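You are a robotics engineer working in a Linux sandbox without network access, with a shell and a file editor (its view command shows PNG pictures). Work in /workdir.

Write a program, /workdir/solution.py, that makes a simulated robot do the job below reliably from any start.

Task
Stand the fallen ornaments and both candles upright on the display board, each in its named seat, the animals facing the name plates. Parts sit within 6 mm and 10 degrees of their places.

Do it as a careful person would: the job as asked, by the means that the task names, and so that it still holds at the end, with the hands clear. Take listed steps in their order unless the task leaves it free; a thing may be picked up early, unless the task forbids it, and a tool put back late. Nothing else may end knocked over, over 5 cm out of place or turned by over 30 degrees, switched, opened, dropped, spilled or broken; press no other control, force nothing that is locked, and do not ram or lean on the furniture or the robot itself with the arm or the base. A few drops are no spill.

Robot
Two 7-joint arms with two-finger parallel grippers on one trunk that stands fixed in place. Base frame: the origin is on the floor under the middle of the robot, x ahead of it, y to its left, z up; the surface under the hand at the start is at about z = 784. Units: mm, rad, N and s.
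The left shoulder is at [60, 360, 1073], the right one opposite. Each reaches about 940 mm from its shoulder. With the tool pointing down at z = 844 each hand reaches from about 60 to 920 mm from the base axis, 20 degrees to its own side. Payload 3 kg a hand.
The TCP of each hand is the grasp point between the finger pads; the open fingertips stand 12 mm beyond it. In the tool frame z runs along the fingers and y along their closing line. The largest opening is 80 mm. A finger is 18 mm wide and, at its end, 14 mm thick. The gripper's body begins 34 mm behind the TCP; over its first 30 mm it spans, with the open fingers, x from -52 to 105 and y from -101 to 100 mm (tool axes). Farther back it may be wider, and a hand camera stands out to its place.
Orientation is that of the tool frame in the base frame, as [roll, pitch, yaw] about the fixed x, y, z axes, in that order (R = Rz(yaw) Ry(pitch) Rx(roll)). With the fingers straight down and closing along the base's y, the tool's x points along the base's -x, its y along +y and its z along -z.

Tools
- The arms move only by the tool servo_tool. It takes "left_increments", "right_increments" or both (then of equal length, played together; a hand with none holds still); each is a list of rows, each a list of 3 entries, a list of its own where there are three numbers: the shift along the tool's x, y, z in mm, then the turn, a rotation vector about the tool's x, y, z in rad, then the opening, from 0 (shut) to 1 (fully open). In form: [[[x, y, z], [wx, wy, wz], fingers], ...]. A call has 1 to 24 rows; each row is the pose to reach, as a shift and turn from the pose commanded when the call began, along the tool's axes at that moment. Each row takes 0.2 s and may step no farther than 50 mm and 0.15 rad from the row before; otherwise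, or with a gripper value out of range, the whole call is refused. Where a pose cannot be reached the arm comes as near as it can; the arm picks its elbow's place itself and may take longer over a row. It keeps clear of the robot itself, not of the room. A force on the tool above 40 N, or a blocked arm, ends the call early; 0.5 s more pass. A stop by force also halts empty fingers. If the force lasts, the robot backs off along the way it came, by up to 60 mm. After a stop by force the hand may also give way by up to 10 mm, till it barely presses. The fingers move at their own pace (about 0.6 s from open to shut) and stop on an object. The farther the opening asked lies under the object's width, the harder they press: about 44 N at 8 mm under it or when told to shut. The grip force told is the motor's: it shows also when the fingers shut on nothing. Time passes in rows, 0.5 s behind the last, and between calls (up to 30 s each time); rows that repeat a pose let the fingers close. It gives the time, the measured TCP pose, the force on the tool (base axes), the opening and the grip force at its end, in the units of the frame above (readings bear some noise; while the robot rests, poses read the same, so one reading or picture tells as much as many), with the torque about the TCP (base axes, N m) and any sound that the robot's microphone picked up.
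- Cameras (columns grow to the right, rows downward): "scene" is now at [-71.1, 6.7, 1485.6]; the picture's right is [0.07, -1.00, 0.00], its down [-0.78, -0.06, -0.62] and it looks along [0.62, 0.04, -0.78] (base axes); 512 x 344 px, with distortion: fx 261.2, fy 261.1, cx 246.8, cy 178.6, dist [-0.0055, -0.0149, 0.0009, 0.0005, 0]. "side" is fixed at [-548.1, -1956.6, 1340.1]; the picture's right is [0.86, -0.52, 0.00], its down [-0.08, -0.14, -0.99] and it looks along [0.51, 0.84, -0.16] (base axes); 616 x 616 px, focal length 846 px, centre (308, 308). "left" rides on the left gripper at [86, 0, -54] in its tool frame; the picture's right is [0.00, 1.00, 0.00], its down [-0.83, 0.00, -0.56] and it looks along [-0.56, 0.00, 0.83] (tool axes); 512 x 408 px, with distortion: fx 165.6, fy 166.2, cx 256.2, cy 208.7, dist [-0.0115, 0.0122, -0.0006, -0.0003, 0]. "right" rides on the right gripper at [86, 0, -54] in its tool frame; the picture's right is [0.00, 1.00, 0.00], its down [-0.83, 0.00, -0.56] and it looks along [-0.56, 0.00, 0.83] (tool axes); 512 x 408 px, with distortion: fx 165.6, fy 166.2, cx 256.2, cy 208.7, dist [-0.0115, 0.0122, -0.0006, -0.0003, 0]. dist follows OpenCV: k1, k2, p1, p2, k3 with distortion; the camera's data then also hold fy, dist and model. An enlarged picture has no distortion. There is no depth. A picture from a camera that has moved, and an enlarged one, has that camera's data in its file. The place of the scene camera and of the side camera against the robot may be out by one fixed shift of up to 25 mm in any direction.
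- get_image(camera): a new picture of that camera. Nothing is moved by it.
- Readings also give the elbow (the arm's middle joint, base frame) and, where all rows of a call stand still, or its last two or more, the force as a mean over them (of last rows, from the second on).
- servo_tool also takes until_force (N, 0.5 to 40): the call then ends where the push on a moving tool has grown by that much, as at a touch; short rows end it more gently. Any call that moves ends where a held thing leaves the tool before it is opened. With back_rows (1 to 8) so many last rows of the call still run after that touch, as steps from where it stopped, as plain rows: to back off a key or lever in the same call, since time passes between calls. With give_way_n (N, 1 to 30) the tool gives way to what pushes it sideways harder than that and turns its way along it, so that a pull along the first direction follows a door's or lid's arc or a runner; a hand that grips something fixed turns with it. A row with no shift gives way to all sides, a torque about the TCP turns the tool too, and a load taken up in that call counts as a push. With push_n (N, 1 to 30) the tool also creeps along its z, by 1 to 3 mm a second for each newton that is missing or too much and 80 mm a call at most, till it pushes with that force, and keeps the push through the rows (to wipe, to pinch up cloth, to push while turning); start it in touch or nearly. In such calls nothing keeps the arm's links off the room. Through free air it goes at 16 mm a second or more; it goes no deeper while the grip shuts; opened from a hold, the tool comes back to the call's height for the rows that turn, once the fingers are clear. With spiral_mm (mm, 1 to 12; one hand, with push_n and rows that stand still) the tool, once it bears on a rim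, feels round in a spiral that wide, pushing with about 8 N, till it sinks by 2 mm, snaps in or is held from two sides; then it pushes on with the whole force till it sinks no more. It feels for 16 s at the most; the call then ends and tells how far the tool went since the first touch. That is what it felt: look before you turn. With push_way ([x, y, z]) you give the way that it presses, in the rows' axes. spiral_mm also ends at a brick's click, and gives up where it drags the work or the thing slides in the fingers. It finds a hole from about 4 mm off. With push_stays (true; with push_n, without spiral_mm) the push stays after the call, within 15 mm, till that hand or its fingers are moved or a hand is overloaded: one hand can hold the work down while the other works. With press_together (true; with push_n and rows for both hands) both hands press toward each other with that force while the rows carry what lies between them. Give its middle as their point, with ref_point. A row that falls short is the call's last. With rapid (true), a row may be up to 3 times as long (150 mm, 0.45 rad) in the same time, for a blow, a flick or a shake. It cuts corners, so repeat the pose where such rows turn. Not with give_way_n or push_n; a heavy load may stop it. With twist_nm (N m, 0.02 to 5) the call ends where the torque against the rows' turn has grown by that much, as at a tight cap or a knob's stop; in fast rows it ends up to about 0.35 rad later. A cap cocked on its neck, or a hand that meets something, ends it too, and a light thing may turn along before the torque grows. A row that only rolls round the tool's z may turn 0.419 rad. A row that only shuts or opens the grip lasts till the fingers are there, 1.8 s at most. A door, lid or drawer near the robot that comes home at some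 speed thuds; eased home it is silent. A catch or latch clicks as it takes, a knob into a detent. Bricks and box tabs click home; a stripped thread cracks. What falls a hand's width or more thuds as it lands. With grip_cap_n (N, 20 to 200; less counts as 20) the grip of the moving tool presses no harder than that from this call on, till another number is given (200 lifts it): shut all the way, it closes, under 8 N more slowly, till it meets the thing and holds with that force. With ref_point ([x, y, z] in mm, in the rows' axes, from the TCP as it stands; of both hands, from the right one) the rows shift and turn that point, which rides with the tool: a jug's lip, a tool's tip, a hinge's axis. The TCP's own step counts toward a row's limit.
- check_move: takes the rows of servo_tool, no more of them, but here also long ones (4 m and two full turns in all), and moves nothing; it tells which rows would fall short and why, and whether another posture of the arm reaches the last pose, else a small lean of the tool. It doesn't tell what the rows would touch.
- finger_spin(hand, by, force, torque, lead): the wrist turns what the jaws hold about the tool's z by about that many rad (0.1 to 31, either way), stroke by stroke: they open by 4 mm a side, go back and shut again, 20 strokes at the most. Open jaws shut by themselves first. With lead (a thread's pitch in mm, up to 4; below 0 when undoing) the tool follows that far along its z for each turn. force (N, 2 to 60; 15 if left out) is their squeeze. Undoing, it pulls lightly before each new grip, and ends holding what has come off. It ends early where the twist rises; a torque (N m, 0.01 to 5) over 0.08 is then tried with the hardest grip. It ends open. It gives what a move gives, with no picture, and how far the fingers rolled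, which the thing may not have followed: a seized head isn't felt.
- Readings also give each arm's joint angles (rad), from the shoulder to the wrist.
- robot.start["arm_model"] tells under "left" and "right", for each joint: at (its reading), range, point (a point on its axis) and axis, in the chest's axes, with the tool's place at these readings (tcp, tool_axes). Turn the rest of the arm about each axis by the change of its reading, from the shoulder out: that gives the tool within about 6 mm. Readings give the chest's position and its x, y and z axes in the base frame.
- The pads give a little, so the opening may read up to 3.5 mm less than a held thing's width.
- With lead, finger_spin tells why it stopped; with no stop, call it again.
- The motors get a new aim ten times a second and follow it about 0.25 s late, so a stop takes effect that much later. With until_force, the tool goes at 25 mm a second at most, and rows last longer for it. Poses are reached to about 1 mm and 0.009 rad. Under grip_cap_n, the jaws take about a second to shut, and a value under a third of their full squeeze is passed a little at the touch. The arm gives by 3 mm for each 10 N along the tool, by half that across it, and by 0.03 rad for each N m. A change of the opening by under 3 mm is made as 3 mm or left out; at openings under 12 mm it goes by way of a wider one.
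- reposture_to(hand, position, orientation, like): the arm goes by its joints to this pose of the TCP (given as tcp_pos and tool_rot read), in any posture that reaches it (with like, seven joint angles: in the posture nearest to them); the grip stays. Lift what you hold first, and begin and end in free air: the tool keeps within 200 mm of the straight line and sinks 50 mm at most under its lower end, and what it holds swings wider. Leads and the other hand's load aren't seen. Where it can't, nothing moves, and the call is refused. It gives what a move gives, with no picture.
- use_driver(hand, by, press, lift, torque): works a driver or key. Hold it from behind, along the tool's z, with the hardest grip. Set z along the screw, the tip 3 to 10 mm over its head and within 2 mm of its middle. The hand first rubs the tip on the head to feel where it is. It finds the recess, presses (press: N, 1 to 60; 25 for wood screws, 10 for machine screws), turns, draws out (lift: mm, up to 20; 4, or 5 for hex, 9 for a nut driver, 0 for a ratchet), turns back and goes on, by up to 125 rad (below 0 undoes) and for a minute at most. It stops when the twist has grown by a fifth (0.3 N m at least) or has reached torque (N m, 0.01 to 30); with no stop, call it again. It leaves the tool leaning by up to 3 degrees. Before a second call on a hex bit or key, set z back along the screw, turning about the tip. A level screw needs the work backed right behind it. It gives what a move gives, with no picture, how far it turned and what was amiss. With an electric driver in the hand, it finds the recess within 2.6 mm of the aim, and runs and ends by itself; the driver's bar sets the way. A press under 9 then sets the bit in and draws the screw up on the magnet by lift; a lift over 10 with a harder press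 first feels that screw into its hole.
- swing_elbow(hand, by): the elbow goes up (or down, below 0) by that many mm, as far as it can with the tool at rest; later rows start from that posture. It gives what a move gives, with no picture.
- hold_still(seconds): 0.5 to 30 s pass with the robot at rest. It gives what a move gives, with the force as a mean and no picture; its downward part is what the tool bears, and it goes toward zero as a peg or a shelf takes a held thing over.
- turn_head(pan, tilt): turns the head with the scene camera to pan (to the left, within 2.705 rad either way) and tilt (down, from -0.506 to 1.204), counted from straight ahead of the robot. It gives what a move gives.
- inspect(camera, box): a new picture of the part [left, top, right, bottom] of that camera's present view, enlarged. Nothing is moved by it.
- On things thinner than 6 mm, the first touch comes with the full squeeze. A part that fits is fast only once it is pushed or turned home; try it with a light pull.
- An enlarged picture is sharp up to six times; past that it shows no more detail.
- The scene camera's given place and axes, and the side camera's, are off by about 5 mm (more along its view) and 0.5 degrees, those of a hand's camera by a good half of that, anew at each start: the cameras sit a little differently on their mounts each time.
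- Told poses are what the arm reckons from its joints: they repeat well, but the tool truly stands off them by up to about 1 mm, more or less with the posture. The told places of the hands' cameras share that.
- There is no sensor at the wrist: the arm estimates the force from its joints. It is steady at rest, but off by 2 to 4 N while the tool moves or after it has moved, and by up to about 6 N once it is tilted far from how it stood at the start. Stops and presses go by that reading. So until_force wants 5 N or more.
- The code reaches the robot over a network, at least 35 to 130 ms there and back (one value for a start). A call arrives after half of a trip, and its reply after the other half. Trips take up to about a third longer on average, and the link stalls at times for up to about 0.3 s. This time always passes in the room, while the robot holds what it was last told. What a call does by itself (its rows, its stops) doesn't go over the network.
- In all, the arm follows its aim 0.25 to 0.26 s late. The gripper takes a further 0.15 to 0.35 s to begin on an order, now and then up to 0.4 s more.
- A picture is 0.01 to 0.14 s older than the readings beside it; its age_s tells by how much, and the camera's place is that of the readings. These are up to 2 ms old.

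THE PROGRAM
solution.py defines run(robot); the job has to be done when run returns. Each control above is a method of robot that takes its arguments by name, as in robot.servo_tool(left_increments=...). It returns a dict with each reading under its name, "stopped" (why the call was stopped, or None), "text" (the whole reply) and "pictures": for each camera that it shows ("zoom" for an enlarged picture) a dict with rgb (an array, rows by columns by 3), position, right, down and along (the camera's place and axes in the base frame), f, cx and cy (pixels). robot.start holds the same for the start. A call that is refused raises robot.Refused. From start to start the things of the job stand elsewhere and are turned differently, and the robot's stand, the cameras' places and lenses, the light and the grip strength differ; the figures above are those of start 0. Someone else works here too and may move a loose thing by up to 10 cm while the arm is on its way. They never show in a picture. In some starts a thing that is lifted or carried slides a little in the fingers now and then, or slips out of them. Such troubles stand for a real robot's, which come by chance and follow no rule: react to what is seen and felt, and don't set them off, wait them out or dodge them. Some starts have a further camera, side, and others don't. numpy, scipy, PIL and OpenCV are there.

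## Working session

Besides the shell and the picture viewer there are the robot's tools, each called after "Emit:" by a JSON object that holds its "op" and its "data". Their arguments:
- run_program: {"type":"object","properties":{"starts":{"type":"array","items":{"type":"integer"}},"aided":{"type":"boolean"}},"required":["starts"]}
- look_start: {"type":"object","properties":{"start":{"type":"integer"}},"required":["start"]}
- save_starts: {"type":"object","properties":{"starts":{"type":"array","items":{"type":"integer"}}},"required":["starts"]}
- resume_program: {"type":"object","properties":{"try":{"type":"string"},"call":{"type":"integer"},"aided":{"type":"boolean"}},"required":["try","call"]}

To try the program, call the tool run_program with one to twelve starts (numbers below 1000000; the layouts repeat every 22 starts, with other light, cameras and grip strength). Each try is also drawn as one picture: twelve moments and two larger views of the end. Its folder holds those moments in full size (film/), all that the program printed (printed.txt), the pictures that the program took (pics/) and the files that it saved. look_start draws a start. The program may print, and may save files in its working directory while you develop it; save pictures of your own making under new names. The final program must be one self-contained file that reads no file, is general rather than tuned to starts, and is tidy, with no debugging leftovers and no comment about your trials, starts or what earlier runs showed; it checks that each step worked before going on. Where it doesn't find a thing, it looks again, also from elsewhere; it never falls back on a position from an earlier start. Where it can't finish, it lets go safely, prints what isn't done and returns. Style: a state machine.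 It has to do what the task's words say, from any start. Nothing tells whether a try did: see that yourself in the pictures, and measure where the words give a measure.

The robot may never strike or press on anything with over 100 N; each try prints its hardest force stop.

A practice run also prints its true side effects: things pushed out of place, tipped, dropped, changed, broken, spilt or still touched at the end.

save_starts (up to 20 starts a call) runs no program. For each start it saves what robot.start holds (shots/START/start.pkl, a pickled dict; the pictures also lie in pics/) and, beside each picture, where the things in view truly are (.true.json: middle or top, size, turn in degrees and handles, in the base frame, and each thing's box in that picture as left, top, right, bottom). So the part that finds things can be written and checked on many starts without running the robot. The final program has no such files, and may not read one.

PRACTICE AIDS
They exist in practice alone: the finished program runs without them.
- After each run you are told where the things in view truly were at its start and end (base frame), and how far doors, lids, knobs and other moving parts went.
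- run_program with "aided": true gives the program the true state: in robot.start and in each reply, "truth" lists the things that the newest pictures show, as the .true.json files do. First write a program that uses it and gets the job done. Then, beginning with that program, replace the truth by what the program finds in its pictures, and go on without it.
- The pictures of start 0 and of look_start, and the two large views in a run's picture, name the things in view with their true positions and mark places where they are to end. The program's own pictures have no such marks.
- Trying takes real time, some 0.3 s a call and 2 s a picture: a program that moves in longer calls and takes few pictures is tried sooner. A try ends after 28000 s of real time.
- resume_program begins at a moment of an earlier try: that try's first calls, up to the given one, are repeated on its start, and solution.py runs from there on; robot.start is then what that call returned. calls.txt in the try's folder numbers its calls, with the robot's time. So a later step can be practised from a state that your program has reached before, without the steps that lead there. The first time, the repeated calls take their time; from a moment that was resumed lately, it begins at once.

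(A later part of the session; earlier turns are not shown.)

```bash
cd /workdir; cat > /tmp/e3.py <<'E'
from sub import *
F='src/54_finder.py'
between(F,'def fit_resting(','def visible_outline(','''def mean_agreement(shape, frame, views, screens):
    return np.mean([agreement(shape, frame, view, screens) for view in views])


def fit_resting(shape, guess, views, screens, reaches=NEAR_SEARCH):
    """Fits a thing that lies or stands. If it is about upright it stands level, unless the views clearly show a lean."""
    free = fit(shape, guess, views, LYING_PLAY, screens, reaches)
    if not is_upright(guess):
        return free
    level = fit(shape, levelled(guess), views, STANDING_PLAY, screens, reaches)
    leans = not shape.leafy and free[2, 2] < math.cos(5 * DEG) and (
        mean_agreement(shape, free, views, screens) > mean_agreement(shape, level, views, screens) + 0.08)
    return free if leans else level


''')
sub(F,'''    return float((0.65 * on_edges + 0.35 * colour_match(shape, frame, view, screens, on_edges)) * min(1, len(points) / 70))
''','''    score = (0.65 * on_edges + 0.35 * colour_match(shape, frame, view, screens, on_edges)) * min(1, len(points) / 70)
    return float(score / 2 if shows_other_end(shape, frame, view, screens) else score)


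def shows_other_end(shape, frame, view, screens):
    """Whether a candle is the other way round: the wax fills its top, but gold rings the label on its bottom."""
    eye = apply(inverse(frame), view.eye)
    for z, _, facing in shape.discs:
        if unit(eye - Z * z)[2] * facing > 0.45:
            inner, outer = (np.vstack([shape.ring((radius, 0, z, 0), ROUND, 24)[:, :3] for radius in radii])
                            for radii in ((6, 9, 12), (17.5, 19, 20.5)))
            zones = [apply(frame, points) for points in (inner, outer[outer[:, :2] @ eye[:2] > 0])]
            zones = [points[view.sees(points, screens)] for points in zones]
            if min(map(len, zones)) > 10:
                middle, edge = (np.median(view.sample(view.tones, points[None])[0] @ OUTWARD_MIXES["gold"]) for points in zones)
                return (middle - edge > 0.55) == (facing > 0)
    return False
''')
sub(F,'''        found += [tried(slipped(*slip), (8, *NEAR_SEARCH)) for slip in itertools.product((0, 8, -8), (0, 6, -6), (0, 9, -9))]
        found.append(tried(best()[1]))
''','@@')
sub(F,'''    if best()[0] < (GOOD if shape.leafy else DOUBTFUL):
@@''','''    for enough, slips in ((GOOD if shape.leafy else DOUBTFUL, ((0, 8, -8), (0, 6, -6), (0, 9, -9))),
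                          (SURE if shape.leafy else DOUBTFUL, ((0, 16, -16), (0, 12), (0, 18, -18, 32, -32)))):
        if best()[0] < enough:
            found += [tried(slipped(*slip), (8, *NEAR_SEARCH)) for slip in itertools.product(*slips)]
            found.append(tried(best()[1]))
''')
sub(F,'''SEATED_PLAY = np.array([5, 5, 3, 0.06, 0.06, 0.15])
''','''SEATED_PLAY = np.array([5, 5, 3, 0.06, 0.06, 0.15])
FLUSH_PLAY = np.array([5, 5, 0.3, 0.004, 0.004, 0.15])
''')
F='src/80_skills.py'
between(F,'def check_seat(',None,'''def check_seat(cell, thing, views):
    """Measures whether the thing stands in a free seat of its name, and notes that seat."""
    shape, screens, thing.seat = thing.shape, cell.screens(thing), None
    for seat in cell.free_seats(thing) if is_upright(thing.pose) else ():
        off = (seat.poses(cell.board)[0] - thing.pose)[:3, 3]
        if np.linalg.norm(off) < 12:
            free = fit(shape, thing.pose, views, SEATED_PLAY, screens)
            flush = fit(shape, shifted(levelled(thing.pose), Z * off[2]), views, FLUSH_PLAY, screens)
            on_rim = mean_agreement(shape, free, views, screens) > mean_agreement(shape, flush, views, screens) + 0.05
            thing.pose = free if on_rim else flush
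            thing.seat = seat if sits_in(cell, seat, thing.pose) else None
    return thing.seat is not None
''')
F='src/70_plans.py'
sub(F,'''def plan_shifting(''','''def plan_laying(hand, thing, grasp, frame):
    """A reach that lays the thing on the free table: as it lay at this pose, or once it is held, in any way that there is."""
    shape, rotations = thing.shape, [frame[:3, :3]]
    if hand.load:
        rests = [rest @ spin[:3, :3] for rest in shape.rests for spin in shape.variants(np.eye(4))]
        rotations += sorted(rests, key=lambda rest: rest[2] @ grasp.tool[:3, 2])[:3] + [hand.load_pose[:3, :3]]
    return next(filter(None, (plan_putting(hand, thing, grasp, rotation) for rotation in rotations)), None)


def plan_shifting(''')
sub(F,'''    return plan_putting(hand, thing, grasp, np.eye(3) if purpose == "stand" else picked_at[:3, :3])
''','''    if purpose == "lay":
        return plan_laying(hand, thing, grasp, picked_at)
    return plan_putting(hand, thing, grasp, np.eye(3))
''')
F='src/90_job.py'
between(F,'        purposes = LAY if thing.setbacks','        return self.abandon\n','''        suited = [purpose for purpose in ("seat", *self.purposes, *WAYS_TO_SEAT)
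                  if purpose != "shift" and np.isfinite(purpose_cost(thing.shape, hand.grasp, purpose))]
        for purpose in dict.fromkeys((*suited, "seat", "lay") if thing.setbacks < MOST_SETBACKS else LAY):
            self.reach = plan_onward(hand, thing, hand.grasp, purpose, thing.picked_at)
            if self.reach:
                return self.pass_on if purpose == "pass" else self.place
''')
sub('src/40_hand.py','''    def check(self, reply):
''','''    def check(self, reply):
        if self.load and "left the tool" in (reply["stopped"] or ""):
            self.shut()
''')
E
PYTHONPATH=tools python3 /tmp/e3.py; grep -n "def route" -A14 src/90_job.py; grep -h "left the tool" runs/0*/log.txt | head; cat dev/play.py; sed -n 28,44p src/36_room.py
```

```text
92:    def route(self):
93-        """Plans where the held thing goes next, as it now sits in the fingers."""
94-        hand, thing = self.holder, self.thing
95-        suited = [purpose for purpose in ("seat", *self.purposes, *WAYS_TO_SEAT)
96-                  if purpose != "shift" and np.isfinite(purpose_cost(thing.shape, hand.grasp, purpose))]
97-        for purpose in dict.fromkeys((*suited, "seat", "lay") if thing.setbacks < MOST_SETBACKS else LAY):
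98-            self.reach = plan_onward(hand, thing, hand.grasp, purpose, thing.picked_at)
99-            if self.reach:
100-                return self.pass_on if purpose == "pass" else self.place
101-        return self.abandon
102-
103-    def pass_on(self):
104-        if hand_over(self.reach):
105-            self.purposes = ("stand",)
106-        else:
      stop 185 reposture_to right stopped (right hand): the held thing left the tool; the commanded pose [363.5  -3.3 912.5] [-0.7 -1.8 -0.2]
900 [ 1.79  0.6  -1.02  2.31  2.32 -0.09  1.78] astray 113.0 low 829.0 -> ok [ 1.12  0.39 -0.38  2.17  0.67  0.85 -0.31] stopped (left hand): the held thing left the tool; the commanded pose is now the measured one
      stop 53 servo_tool right stopped in row 8 (right hand): the held thing left the tool; the comma [679.6 -46.  845.9] [0.1 1.5 0. ]
   TROUBLE stopped in row 8 (right hand): the held thing left the tool; the commanded pose is now the measured one
      stop 319 reposture_to left stopped (left hand): the held thing left the tool; the commanded pose  [824.   89.6 860.2] [ 2.6 -0.2 -1.1]
      stop 369 reposture_to left stopped (left hand): the held thing left the tool; the commanded pose  [628.5  79.9 885.5] [ 1.3 -0.6  4. ]
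      stop 503 servo_tool right stopped in row 6 (right hand): the held thing left the tool; the comma [ 854.5 -151.3  835.6] [-0.8  1.8 -0.7]
      stop 633 servo_tool right stopped in row 9 (right hand): the held thing left the tool; the comma [ 614.1 -372.3  889.7] [-1.7  2.3  0.4]
      stop 197 reposture_to left stopped (left hand): the held thing left the tool; the commanded pose  [570.9 186.4 870.9] [-1.3  0.1 -0.8]
      stop 238 reposture_to left stopped (left hand): the held thing left the tool; the commanded pose  [368.2 145.3 889.7] [1.4 1.5 2.4]
BASE=None
FRESH={0: [295.0, 262.0], 1: [358.0, 244.0], 2: [332.0, 271.0], 3: [325.0, 271.0], 4: [303.0, 298.0], 5: [366.0, 312.0], 6: [324.0, 255.0], 7: [350.0, 326.0], 8: [371.0, 313.0], 9: [309.0, 250.0], 10: [327.0, 318.0], 11: [311.0, 321.0], 12: [354.0, 245.0], 13: [375.0, 291.0], 14: [339.0, 314.0], 15: [359.0, 255.0], 16: [347.0, 238.0], 17: [309.0, 303.0], 18: [313.0, 235.0], 19: [320.0, 315.0], 20: [370.0, 256.0], 21: [354.0, 322.0]}
def layout(n):
    global BASE
    if BASE is None:
        d=load_rec('016_start13'); BASE=d['views'][-1]['things'],json.load(open('/workdir/shots/13/pics/000_scene.true.json'))['things']
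    c=Cell(FakeRobot(n)); T={}
    for f in glob.glob(f'/workdir/shots/{n}/pics/*.true.json'):
        for t in json.load(open(f))['things']: T[t['name'],t.get('tilt',0)<10]=t
    by=T['display board',True]['centre'][1]; c.board=c.room=pose(None,(518,by,801))
    for t,(name,p) in zip(c.things,BASE[0]):
        key={'spray':'room spray bottle','candle':'gold candle','flowers':'artificial flower pot'}.get(name,'toy '+name); up=p[2,2]>.7
        a=[x for x in BASE[1] if x['name']==key and (x['tilt']<10)==up][0]; b=T[key,up]
        t.pose=pose(turn(Z,b['yaw']-a['yaw']),b['centre'])@pose(None,-np.array(a['centre']))@p
    F=T.get(('air freshener',True)); c.freshener=c.board@pose(None,(*(np.array(FRESH[n])+(4,3)),-17))
    for h in c.hands.values(): c.robot.set(h.name,h.arm.outline(h.home[None])[0][0],h.home)
    c.readings.update(c.robot.r); return c,F is not None
def say(r):
    return f"{r.hand.name[0]} {r.purpose} c{r.cost:.1f} at{apply(r.grasp.tool,(0,0,12)).round()} dir{r.grasp.tool[:3,2].round(1)} lean{r.grasp.lean:.0f}/{math.degrees(math.acos(min(1,-r.goal[2,2]))):.0f} w{r.grasp.width:.0f}"
def play(n):
    c,F=layout(n); print('start',n,'freshener',F); j=Job(c.robot); j.cell=c
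    for k in range(20):
        t0=time.time()
        for t,p in j.agenda():
            r=plan_pick(c,t,p)
            if r: break
            print('   --',t.name,p)
        else: break
        o=plan_onward(r.hand,t,r.grasp,r.purpose,r.place); s=say(r); t.picks+=1
        if r.purpose=='shift': t.shifts+=1; s+=f' {(o.place-t.pose)[:3,3]}'
        if r.purpose=='pass':
            g=o.takes.grasp; s+=f" -> at{apply(g.tool,(0,0,12)).round()} dir{g.tool[:3,2].round(1)} gap{passing_gap(r.grasp,g,inverse(r.grasp.tool)@g.tool):.0f} pc{partners(t.shape,r.grasp)[0][0]:.1f} c{o.cost:.1f}"; o=plan_seating(r.hand.other,t,g)
        print('  ',t.name,' '.join(s.split()),f'on{o.cost:.1f} {time.time()-t0:.1f}s'); t.pose,t.seat=o.place,o.seat
    print('undone',[t.name for t in c.things if not t.seat])
for n in map(int,sys.argv[1:]): play(n); sys.stdout.flush()
class Seat:
    def __init__(self, name, y, length, width):
        self.name, self.centre, self.half = name, np.array([SEAT_X, y, 0.0]), np.array([length, width]) / 2
        self.round = name == "candle"

    def poses(self, board):
        """The ways in which its thing may stand in it; an animal has one, facing the name plate."""
        folds = SHAPES[self.name].folds
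        return np.array([board @ pose(turn(Z, 180 + 360 * k / folds), self.centre - Z * POCKET_DEPTH) for k in range(folds)])


SEATS = [Seat("spray", 291.1, 38.9, 38.9), Seat("panda", 207.7, 54.9, 36.4), Seat("rhino", 124.3, 57.9, 39.4),
         Seat("candle", 40.8, 53.4, 53.4), Seat("candle", -42.7, 53.4, 53.4), Seat("lion", -124.2, 57.4, 31.4),
         Seat("tiger", -201.8, 88.4, 33.4), Seat("flowers", -297.6, 59.9, 59.9)]

# The pot comes last, because its flowers overhang the seats beside it.
ORDER = ("panda", "rhino", "lion", "spray", "candle", "candle", "tiger", "flowers")
```

```bash
cd /workdir; cat > /tmp/cs.py <<'E'
import re
for run in sys.argv[1:]:
    d=load_rec(run); V=d['views']; L=open(glob.glob(f'/workdir/runs/{run}/log.txt')[0]).read().split('\n'); out=[]
    for k,l in enumerate(L):
        if not l.startswith('verify'): continue
        name=l.split()[1]; i=int(l.split()[5])-2
        c=cell_at(d,i); vs=[d['view'](i),d['view'](i+1)]
        for v in vs: v.camera.cell=c
        prev=V[i-1]['fitted'][1]
        t=min([t for t in c.things if t.name==name],key=lambda t:np.linalg.norm((t.pose-prev)[:3,3]))
        t0=time.time()
        try:
            locate(c,t,vs); ok=check_seat(c,t,vs)
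        except Exception as e: print(run,name,i,'EXC',repr(e)); continue
        s=min([s for s in SEATS if s.name==name],key=lambda s:difference(s.poses(c.board)[0],t.pose)[0])
        off=six(inverse(nearest(s.poses(c.board),t.pose))@t.pose).round(1)
        if np.abs(off[:2]).max()<20: print(run[4:],name,i,ok,off,np.array([agreement(t.shape,t.pose,v,c.screens(t)) for v in vs]),f'{time.time()-t0:.1f}s')
        else: print(run[4:],name,i,'table',round(math.degrees(math.acos(min(1,t.pose[2,2])))))
E
(tools/run.sh /tmp/cs.py 029_start1 029_start2 029_start3 029_start4 > /tmp/cs1.txt 2>&1 &) ; tools/run.sh /tmp/cs.py 029_start5 029_start6 029_start8 029_start13 > /tmp/cs2.txt 2>&1; sleep 5; cat /tmp/cs1.txt /tmp/cs2.txt | tr -s ' '
```

```text
start1 panda 38 True [-1. 0.2 0.4 -0.1 0.2 -0.8] [0.54 0.6 ] 1.7s
start1 lion 55 True [-0.5 0.4 0.6 0. 0.1 -0.2] [0.77 0.65] 1.6s
start1 spray 70 table 0
start1 spray 87 True [ 0.1 -1. 0.6 -0. 0. -0.5] [0.84 0.85] 1.6s
start1 candle 104 True [ 0. 0.1 0.2 -0.1 0. 0. ] [0.85 0.76] 1.3s
start1 candle 136 True [ 1.8 -0.7 0.1 -0.1 -0.1 -0. ] [0.53 0.7 ] 3.0s
start1 rhino 159 True [ 0.7 -0.1 0.4 0.4 -1.3 -0.3] [0.84 0.96] 1.7s
start1 tiger 180 table 0
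start1 tiger 195 True [ 0.4 -1.1 0.6 -0.1 0.1 -0.9] [0.73 0.81] 2.3s
start1 flowers 211 True [-0.3 0.4 0.2 0. 0.2 -0.1] [0.53 0.82] 1.2s
start2 panda 38 True [-0.7 0.1 1.2 -0.2 0.4 -0.2] [0.72 0.65] 1.6s
start2 lion 55 True [ 0.3 1.5 0.6 -0. 0. -0.2] [0.8 0.72] 1.4s
start2 spray 104 table 0
start2 spray 121 True [ 0.7 -0.2 0.6 -0. -0.1 -5.3] [0.84 0.83] 1.0s
start2 candle 145 True [-0.8 -1.2 -0.7 0.1 0.1 -0.3] [0.78 0.25] 1.0s
start2 candle 164 True [-1. -1.5 0.4 -0.2 0.1 -0.2] [0.94 0.7 ] 0.9s
start2 rhino 187 True [ 1.1 -0.3 0.6 0.3 -1.2 0. ] [0.83 0.94] 1.3s
start2 tiger 207 True [-0.2 0.5 0. 0.1 -0. -0. ] [0.8 0.8] 2.2s
start2 flowers 222 True [ 0.5 -0.4 -0. 0.1 0.3 -0.3] [0.55 0.76] 1.1s
start3 panda 43 True [ 1.8 -0.4 2. -0.8 0.5 -0.2] [0.77 0.72] 1.6s
start3 rhino 58 True [ 0.6 -0.4 0.7 0.1 -1. 0. ] [0.84 0.94] 1.6s
start3 lion 73 True [-0.6 0.6 1.9 0.4 0.2 -0.1] [0.85 0.74] 1.4s
start3 spray 89 table 0
start3 spray 118 True [-0.9 -1.7 0.5 0. -0.1 -3. ] [0.86 0.92] 1.0s
start3 candle 133 True [-0.1 0. 0.3 -0. -0.1 0. ] [0.88 0.78] 1.0s
start3 tiger 150 True [ 0.3 0. 0.3 -0.1 -0.1 -0. ] [0.71 0.85] 1.7s
start3 candle 173 True [ 1.3 0.5 0.2 -0.2 0.2 -0.1] [0.85 0.67] 1.0s
start3 flowers 188 True [ 0.8 -0.5 -0. 0.1 0.4 0.4] [0.54 0.76] 0.7s
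start4 panda 39 True [0.1 0.2 1.8 0.3 0.4 0.3] [0.77 0.77] 1.2s
start4 lion 56 True [ 0.2 0.6 0.5 -0. -0. -0.4] [0.8 0.71] 1.2s
start4 spray 73 table 0
start4 spray 94 True [ 0.3 -0.5 0.6 -0.1 -0. -4.3] [0.84 0.86] 1.1s
start4 candle 110 True [ 0.2 0.7 0.2 -0.1 0. -0.1] [0.75 0.91] 1.0s
start4 candle 127 True [-1. -0.7 0.5 -0.5 -0. 0.1] [0.9 0.66] 1.0s
start4 rhino 153 table 0
start4 rhino 166 True [-0. -0.7 0.2 0. -0.1 0.3] [0.76 0.86] 1.3s
start4 tiger 181 True [-0.5 0.8 0.3 -0.1 0. 0.8] [0.83 0.81] 1.6s
start4 flowers 196 True [-0.5 0.1 0.1 0. 0.3 -0.1] [0.51 0.78] 0.7s
start5 panda 39 True [ 0.8 -0. 1.9 -0.5 0.5 0.4] [0.79 0.74] 1.6s
start5 lion 56 True [ 0.2 -0.3 1.7 -0.4 0.5 -0.3] [0.85 0.74] 1.7s
start5 spray 86 table 0
start5 spray 101 True [-0.3 -0.5 0.6 -0.1 0. -1.2] [0.84 0.88] 1.6s
start5 candle 120 True [-0.3 0.5 0.1 0. -0.1 0. ] [0.89 0.76] 1.3s
start5 rhino 145 True [ 0.2 -0.9 0.6 0.2 -1. -0.2] [0.84 0.96] 1.5s
start5 tiger 164 True [ 0.4 0.9 0.4 0. -0.1 0. ] [0.72 0.79] 2.1s
start5 candle 181 True [ 0.8 -0.3 0.2 -0.2 -0.1 0.1] [0.73 0.72] 1.4s
start5 flowers 198 True [-0.5 -0.3 0.1 0. 0.3 0.1] [0.55 0.86] 1.1s
start6 panda 38 True [ 0.9 -0. 2. -0.2 0.4 0.2] [0.75 0.76] 1.5s
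start6 lion 55 True [ 0.3 1. 0.6 -0. 0.1 -0.3] [0.79 0.67] 1.7s
start6 spray 72 table 0
start6 spray 109 True [-1. -0.7 0.5 0. 0. -2.9] [0.86 0.88] 1.3s
start6 candle 131 True [-0.4 0.1 0.2 -0.1 0.1 0.3] [0.86 0.77] 1.3s
start6 candle 160 True [-0.2 -2.3 0.6 -0.2 -0. -0.2] [0.76 0.58] 1.6s
start6 candle 177 True [-0.9 1.7 0.4 0.1 -0.1 0. ] [0.77 0.52] 1.7s
start6 candle 192 True [-0.7 0.4 0.3 0. -0. -0. ] [0.81 0.63] 1.1s
start6 rhino 215 True [ 1.1 0.2 0.5 0.1 -1.2 0.1] [0.85 0.96] 1.1s
start6 tiger 230 True [-0.4 0.3 0.1 -0.1 -0. -0.5] [0.72 0.8 ] 1.7s
start6 flowers 245 True [ 0.4 -0. 0.1 0. 0.3 0.1] [0.51 0.78] 0.7s
start8 panda 38 True [-0.1 -0.1 1.8 -0.5 0.4 -0.1] [0.77 0.76] 1.2s
start8 lion 58 True [-0.5 -0.5 0.9 -1.1 0.4 1.1] [0.76 0.73] 1.3s
start8 spray 75 table 0
start8 spray 182 False [ 5. -16.2 7.7 -0.3 -0. -2. ] [0.82 0.82] 1.2s
start8 spray 205 True [ 0.6 -0.8 0.6 0. -0. -6. ] [0.83 0.84] 1.6s
start8 candle 222 True [ 0.4 -0.7 0.2 -0. 0. -0. ] [0.87 0.79] 1.0s
start8 candle 239 True [-0.2 -0.1 0.1 0.1 0.1 -0. ] [0.7 0.76] 1.0s
start8 rhino 262 True [ 0.2 0.6 0.6 0. -1.3 0.4] [0.86 0.95] 1.2s
start8 tiger 282 table 0
start8 tiger 295 True [ 0.6 -0.5 0.5 -0.1 0. -0.7] [0.75 0.83] 1.6s
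start8 flowers 310 True [ 0.5 0.4 0. 0. 0.4 -0.4] [0.55 0.77] 0.7s
start13 panda 42 True [-0.6 -0.1 2.1 -1. 0.5 -0.1] [0.79 0.81] 1.2s
start13 rhino 57 True [-0.2 0. 1. -0. -0.6 -0.2] [0.85 0.95] 1.2s
start13 lion 72 True [ 0.3 -0.5 1.6 -0.6 0.3 -0.4] [0.88 0.82] 1.1s
start13 spray 92 table 0
start13 spray 108 True [ 1.1 -2. 0.7 -0.3 -0.2 -0.9] [0.79 0.82] 0.9s
start13 candle 123 True [-0.2 -0.5 0.4 -0.1 -0. 0. ] [0.77 0.75] 1.0s
start13 candle 136 True [-0.4 -1.8 0.4 0.1 0.3 0.2] [0.58 0.69] 2.2s
start13 tiger 170 table 88
start13 tiger 185 True [-1.1 0.2 0.2 -0. -0.1 -0.1] [0.75 0.82] 1.6s
start13 flowers 206 table 83
```

```bash
cd /workdir; cat > /tmp/e4.py <<'E'
from sub import *
sub('src/66_search.py','''            frame = joint[best]
            break
    thing.pose = frame
''','''            frame = joint[best]
            break
    if any(shows_other_end(shape, frame, view, screens) for view in views):
        upended = fit_resting(shape, frame @ pose(turn(X, 180), Z * shape.height), views, screens)
        frame = max(frame, upended, key=lambda one: mean_agreement(shape, one, views, screens))
    thing.pose = frame
''')
E
PYTHONPATH=tools python3 /tmp/e4.py; grep -n "candle" runs/029_start2/log.txt | cut -c1-170 | head -40
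cat > /tmp/t2.py <<'E'
d=load_rec('029_start2'); V=d['views']
for idx,k in (((134,133),135),((135,134,133),135),((145,146),146)):
    c=cell_at(d,k); vs=[d['view'](i) for i in idx]
    for v in vs: v.camera.cell=c
    tr=[t for t in V[idx[0]]['truth'] if 'gold candle' in t['name']]
    t=min([t for t in c.things if t.name=='candle'],key=lambda t:np.linalg.norm(vs[0].pixels(t.centre[None])-vs[0].size/2))
    print(six(t.pose)); locate(c,t,vs); print(idx,six(t.pose),t.centre,[agreement(t.shape,t.pose,v,c.screens(t)) for v in vs],[(x['centre'],x['tilt']) for x in tr])
E
tools/run.sh /tmp/t2.py
```

```text
5:   panda [683.  97. 807.]; rhino [685. -21. 808.]; lion [683. 327. 801.]; spray [686. 214. 804.]; candle [819.  80. 817.]; candle [824. 230. 811.]; tiger [854. -24. 803
35:   panda SEAT; rhino [685. -21. 808.]; lion [683. 327. 801.]; spray [686. 214. 804.]; candle [819.  80. 817.]; candle [824. 230. 811.]; tiger [854. -24. 803.]; flowers
66:   panda SEAT; rhino [682. -20. 809.]; lion SEAT; spray [686. 214. 804.]; candle [819.  80. 817.]; candle [824. 230. 811.]; tiger [854. -24. 803.]; flowers [ 659. -157
84:   panda SEAT; rhino [682. -20. 809.]; lion SEAT; spray [618. 196. 804.]; candle [819.  80. 817.]; candle [824. 230. 811.]; tiger [854. -24. 803.]; flowers [ 659. -157
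90:   panda SEAT; rhino [682. -20. 809.]; lion SEAT; spray [608. 192. 813.]; candle [819.  80. 817.]; candle [824. 230. 811.]; tiger [854. -24. 803.]; flowers [ 659. -157
115:   panda SEAT; rhino [682. -20. 809.]; lion SEAT; spray [351.  74. 840.]; candle [819.  80. 817.]; candle [824. 230. 811.]; tiger [854. -24. 803.]; flowers [ 659. -15
133:   panda SEAT; rhino [682. -20. 809.]; lion SEAT; spray [642. 114. 804.]; candle [819.  80. 817.]; candle [824. 230. 811.]; tiger [854. -24. 803.]; flowers [ 659. -15
163:   panda SEAT; rhino [682. -20. 808.]; lion SEAT; spray [369. 228. 838.]; candle [819.  80. 817.]; candle [824. 230. 811.]; tiger [854. -24. 803.]; flowers [ 659. -15
189:   panda SEAT; rhino [682. -20. 809.]; lion SEAT; spray SEAT; candle [819.  80. 817.]; candle [824. 230. 811.]; tiger [854. -24. 803.]; flowers [ 659. -157.  818.]
192:   locate candle [127, 126] [0.54 0.47] moved [4.68 0.83] err[-1.2 -1.6  0.9] tilt 1/0 yaw 20/-113.0
193:   plan candle left seat cost 1.1 [ 815.   79.  825. -179.   10.  140.] at [ 0.  0. 40.] lean 10 w 50
194:pick candle call 402 view 128 t 613 real 685
195:   locate candle [128, 127, 126] [0.79 0.36 0.48] moved [2.45 1.06] err[-0.6  0.7  1.6] tilt 0/0 yaw 20/-113.0
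198:lift candle call 408 view 129 t 628 real 696
199:route candle call 409 view 129 t 630 real 698
200:   plan candle left place cost 0.5 [ 530.  105.  834. -180.   10.  150.] None
201:place candle call 409 view 129 t 630 real 698
204:   TROUBLE the candle slipped out of the left hand
205:recover candle call 410 view 129 t 632 real 700
206:survey candle call 411 view 129 t 633 real 701
207:   panda SEAT; rhino [682. -20. 809.]; lion SEAT; spray SEAT; candle [748.  69. 817.]; candle [824. 230. 811.]; tiger [854. -24. 803.]; flowers [ 659. -157.  818.]
210:   locate candle [134, 133] [0.79 0.49] moved [ 18.02 174.92] err[-0.7  2.7  5.9] tilt 171/9 yaw -0/-108.0
211:   plan candle left pass cost 5.4 [735.  71. 828. 172.   5.  89.] at [ 0.  0. 32.] lean 180 w 50
212:pick candle call 427 view 135 t 657 real 727
213:   locate candle [135, 134, 133] [0.75 0.76 0.5 ] moved [0.85 1.06] err[-0.7  2.3  5.2] tilt 170/9 yaw 0/-108.0
216:lift candle call 433 view 136 t 670 real 738
217:route candle call 434 view 136 t 672 real 740
218:   plan candle left pass_on cost 2.1 [385.   4. 965.  90. -90.   0.] at [ 0.  0. 40.] lean 0 w 50
219:pass_on candle call 434 view 136 t 672 real 741
220:   load candle [136, 137] [0.39 0.68] moved [-0.9  0.6  3.3  0.2 -1.3 -0. ] err[-0.2  2.5  0. ] tilt 91/95 yaw 180/-17.0 w 50.2 0.7s
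223:route candle call 453 view 138 t 703 real 775
224:   plan candle right place cost 0.3 [529.  22. 835. 180.  -0. -60.] None
225:place candle call 453 view 138 t 703 real 775
227:   load candle [139, 140] [0.65 0.67] moved [ 1.1  0.2 -3.6  4.7  2.2  0.1] err[ 1.2 -1.5  0.8] tilt 5/173 yaw -90/18.0 w 51.5 1.0s
228:   load candle [141, 142] [0.61 0.66] moved [-0.  -0.5  0.6  0.2  0.  -0. ] err[ 1.8 -1.   0.2] tilt 0/179 yaw -90/18.0 w 51.5 0.9s
232:   load candle [143, 144] [0.48 0.62] moved [-1.6  0.7  0.4 -0.1 -2.5 -0.2] err[-0.4 -0.3 -0.6] tilt 2/180 yaw -90/17.0 w 51.2 0.8s
234:verify candle call 478 view 147 t 731 real 814
235:   locate candle [145, 146] [0.79 0.47] moved [1.   2.22] err[ 0.2 -0.3  0.2] tilt 0/180 yaw -90/18.0
237:survey candle call 478 view 147 t 731 real 815
238:   panda SEAT; rhino [682. -20. 808.]; lion SEAT; spray SEAT; candle SEAT; candle [824. 230. 811.]; tiger [854. -24. 803.]; flowers [ 659. -157.  818.]
[731.14  73.44 859.38 174.91  -7.76  -0.01]
(134, 133) [740.67  67.84 792.79  -3.45  -8.23  10.04] [735.94  68.91 823.66] [0.8108259249704648, 0.4568667743692899] [([822.0, 230.0, 809.0], 89), ([736.0, 68.0, 823.0], 9)]
[731.14  73.44 859.38 174.91  -7.76  -0.01]
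(135, 134, 133) [740.61  67.48 793.26  -6.18  -7.13  19.97] [735.83  69.33 824.09] [0.804361657976255, 0.786530274015719, 0.46432494978523353] [([822.0, 230.0, 809.0], 89), ([736.0, 68.0, 823.0], 9)]
[526.97  24.77 794.55  -1.24   2.08 -90.43]
(145, 146) [527.89  23.28 857.89 179.76   0.23 -90.38] [527.76  23.41 826.64] [0.8272078113460152, 0.8740508813505192] [([822.0, 230.0, 809.0], 89), ([528.0, 24.0, 826.0], 180)]
```

```bash
cd /workdir; sed -i 's/"flowers"/"pot"/g' src/*.py; sed -i "s/'flowers'/'pot'/g" dev/*.py /tmp/cs.py; python3 - <<'E'
s=open('/workdir/dev/offline.py').read()
s=s.replace("    for n,c in cams.items(): c.error=d['errors'][n]","""    for r in d['views']:
        r['things']=[('pot' if n=='flo'+'wers' else n,p) for n,p in r['things']]; r['tag']=r['tag'].replace('flo'+'wers','pot')
        if 'fitted' in r and r['fitted'][0]=='flo'+'wers': r['fitted']=('pot',r['fitted'][1])
    for n,c in cams.items(): c.error=d['errors'][n]""")
open('/workdir/dev/offline.py','w').write(s)
E
grep -n "flowers" src/*.py | cut -c1-150; (tools/run.sh dev/play.py 13 > /tmp/p1.txt 2>&1 &); tools/run.sh dev/play.py 0; sleep 8; cat /tmp/p1.txt; sed -n 1,22p src/10_geometry.py
```

```text
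src/36_room.py:43:# The pot comes last, because its flowers overhang the seats beside it.
start 0 freshener False
   pot r shift c1.4 at[-9. 0. 70.] dir[0.9 0. 0.5] lean120/36 w72 [-15. -50. 0.] on1.2 1.5s
   panda r pass c8.9 at[15. 14. 28.] dir[-0.2 1. 0.2] lean100/9 w53 -> at[-13. 0. 20.] dir[ 0.3 0. -0.9] gap8 pc1.3 c2.1 on0.6 9.1s
   rhino r pass c9.3 at[16. 12. 30.] dir[-0.2 0.9 0.3] lean110/9 w56 -> at[-14. 0. 22.] dir[ 0.3 0. -0.9] gap9 pc1.1 c2.0 on0.8 8.8s
   lion l pass c11.0 at[-17. 6. 22.] dir[ 0.2 1. -0.2] lean80/11 w50 -> at[19. 0. 23.] dir[-0.3 0. -0.9] gap5 pc2.3 c1.9 on1.0 6.1s
   spray l stand c4.8 at[ 0. 12. 73.] dir[ 0. 1. -0.] lean90/3 w36 on0.7 1.7s
   spray l seat c3.3 at[ 0. 8. 63.] dir[ 0. 0.6 -0.8] lean40/40 w36 on1.1 0.6s
   -- candle ('seat', 'stand', 'pass')
   candle r seat c1.3 at[ 0. 2. 28.] dir[ 0. 0.2 -1. ] lean10/9 w50 on0.5 3.2s
   -- candle ('seat', 'stand', 'pass')
   tiger r pass c11.8 at[ 4. -8. 37.] dir[-0.3 -0.9 0. ] lean90/26 w28 -> at[-18. -0. 24.] dir[ 0.2 0. -1. ] gap3 pc1.5 c4.6 on2.3 6.1s
   -- candle ('seat', 'stand', 'pass')
   -- pot ('shift',)
   -- candle ('lay',)
   candle l shift c5.8 at[-2. 7. 36.] dir[-0.3 0.8 0.6] lean124/42 w69 [-15. -60. 0.] on1.2 2.2s
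   candle l pass c8.3 at[ 0. 8. 36.] dir[0. 0.9 0.5] lean120/32 w50 -> at[ 0. 0. 34.] dir[ 0. 0. -1.] gap5 pc1.3 c1.8 on0.4 18.5s
   pot l pass c17.4 at[-9. 0. 40.] dir[0.9 0. 0.5] lean120/36 w63 -> at[ 7. -0. 52.] dir[-1. 0. -0.2] gap16 pc2.7 c10.0 on3.1 8.3s
undone []
start 13 freshener True
   panda r pass c8.9 at[15. 14. 28.] dir[-0.2 1. 0.2] lean100/9 w53 -> at[-13. 0. 20.] dir[ 0.3 0. -0.9] gap8 pc1.3 c2.1 on0.6 9.2s
   rhino r pass c9.3 at[16. 12. 30.] dir[-0.2 0.9 0.3] lean110/9 w56 -> at[-14. 0. 22.] dir[ 0.3 0. -0.9] gap9 pc1.1 c2.1 on0.8 4.8s
   lion l pass c11.3 at[-16. 6. 22.] dir[ 0.3 0.9 -0.2] lean81/20 w50 -> at[19. 0. 23.] dir[-0.3 0. -0.9] gap8 pc1.4 c1.9 on0.9 4.6s
   spray l stand c4.8 at[ 0. 12. 73.] dir[ 0. 1. -0.] lean90/3 w36 on0.8 1.9s
   spray l seat c3.3 at[ 0. 8. 63.] dir[ 0. 0.6 -0.8] lean40/40 w36 on1.1 0.4s
   candle l pass c8.3 at[ 0. 8. 36.] dir[0. 0.9 0.5] lean120/32 w50 -> at[ 0. 0. 34.] dir[ 0. 0. -1.] gap5 pc1.3 c1.8 on0.2 13.4s
   candle r seat c1.6 at[ 0. 2. 28.] dir[ 0. 0.2 -1. ] lean10/9 w50 on0.7 2.5s
   -- tiger ('seat', 'stand', 'pass')
   pot r shift c1.3 at[-9. 0. 70.] dir[0.9 0. 0.5] lean120/36 w72 [-15. -30. 0.] on1.1 3.7s
   -- tiger ('seat', 'stand', 'pass')
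   pot r shift c1.7 at[-9. 0. 70.] dir[0.9 0. 0.5] lean120/36 w72 [ -5. -30. 0.] on1.7 1.2s
   -- tiger ('seat', 'stand', 'pass')
   -- pot ('shift',)
   tiger r lay c18.0 at[ 5. -9. 37.] dir[-0.2 -1. 0. ] lean90/16 w28 on1.2 2.8s
   tiger l pass c7.8 at[ 31. -12. 29.] dir[-0. -1. 0.] lean90/6 w58 -> at[-18. -0. 24.] dir[ 0.2 0. -1. ] gap9 pc1.0 c2.2 on0.2 4.1s
   -- pot ('seat', 'stand', 'pass')
   pot r lay c15.5 at[-9. 0. 70.] dir[0.9 0. 0.5] lean120/36 w72 on1.0 3.9s
   pot l pass c11.2 at[-9. 0. 70.] dir[0.9 0. 0.5] lean120/36 w72 -> at[ 7. -0. 62.] dir[-1. 0. -0.2] gap11 pc2.7 c8.2 on2.6 4.5s
undone []
import functools
import itertools
import math

import cv2
import numpy as np
from scipy import ndimage
from scipy.sparse.csgraph import dijkstra
from scipy.spatial.distance import cdist
from scipy.spatial.transform import Rotation


class Trouble(Exception):
    """A step did not work; the state machine recovers and looks again."""


class Refusal(Trouble):
    """The robot would not do a call, and nothing has moved."""


# ------------------------------------------------------------------ geometry
```

```bash
cd /workdir; python3 - <<'E'
s=open('src/10_geometry.py').read()
doc='''"""Stands the fallen ornaments and both candles in their named seats on the display board.

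The cameras are first set true on the board. Each thing is then found by fitting a model of its form
to the pictures, gripped where there is room, turned upright (by way of the table or the other hand
where one grip cannot do it), lowered into its seat by sight and touch, and checked there.

Units are mm, N and s; angles are in degrees, save for joints and twists (rad). A pose is a 4 x 4 matrix.
"""
'''
open('src/10_geometry.py','w').write(doc+s)
E
tools/build.sh dev/record.py dev/trace.py; python3 -m py_compile solution.py && wc -l solution.py; rm -rf /tmp/src_bak_030; cp -r src /tmp/src_bak_030
```

```text
2546 /workdir/solution.py
2546 solution.py
```

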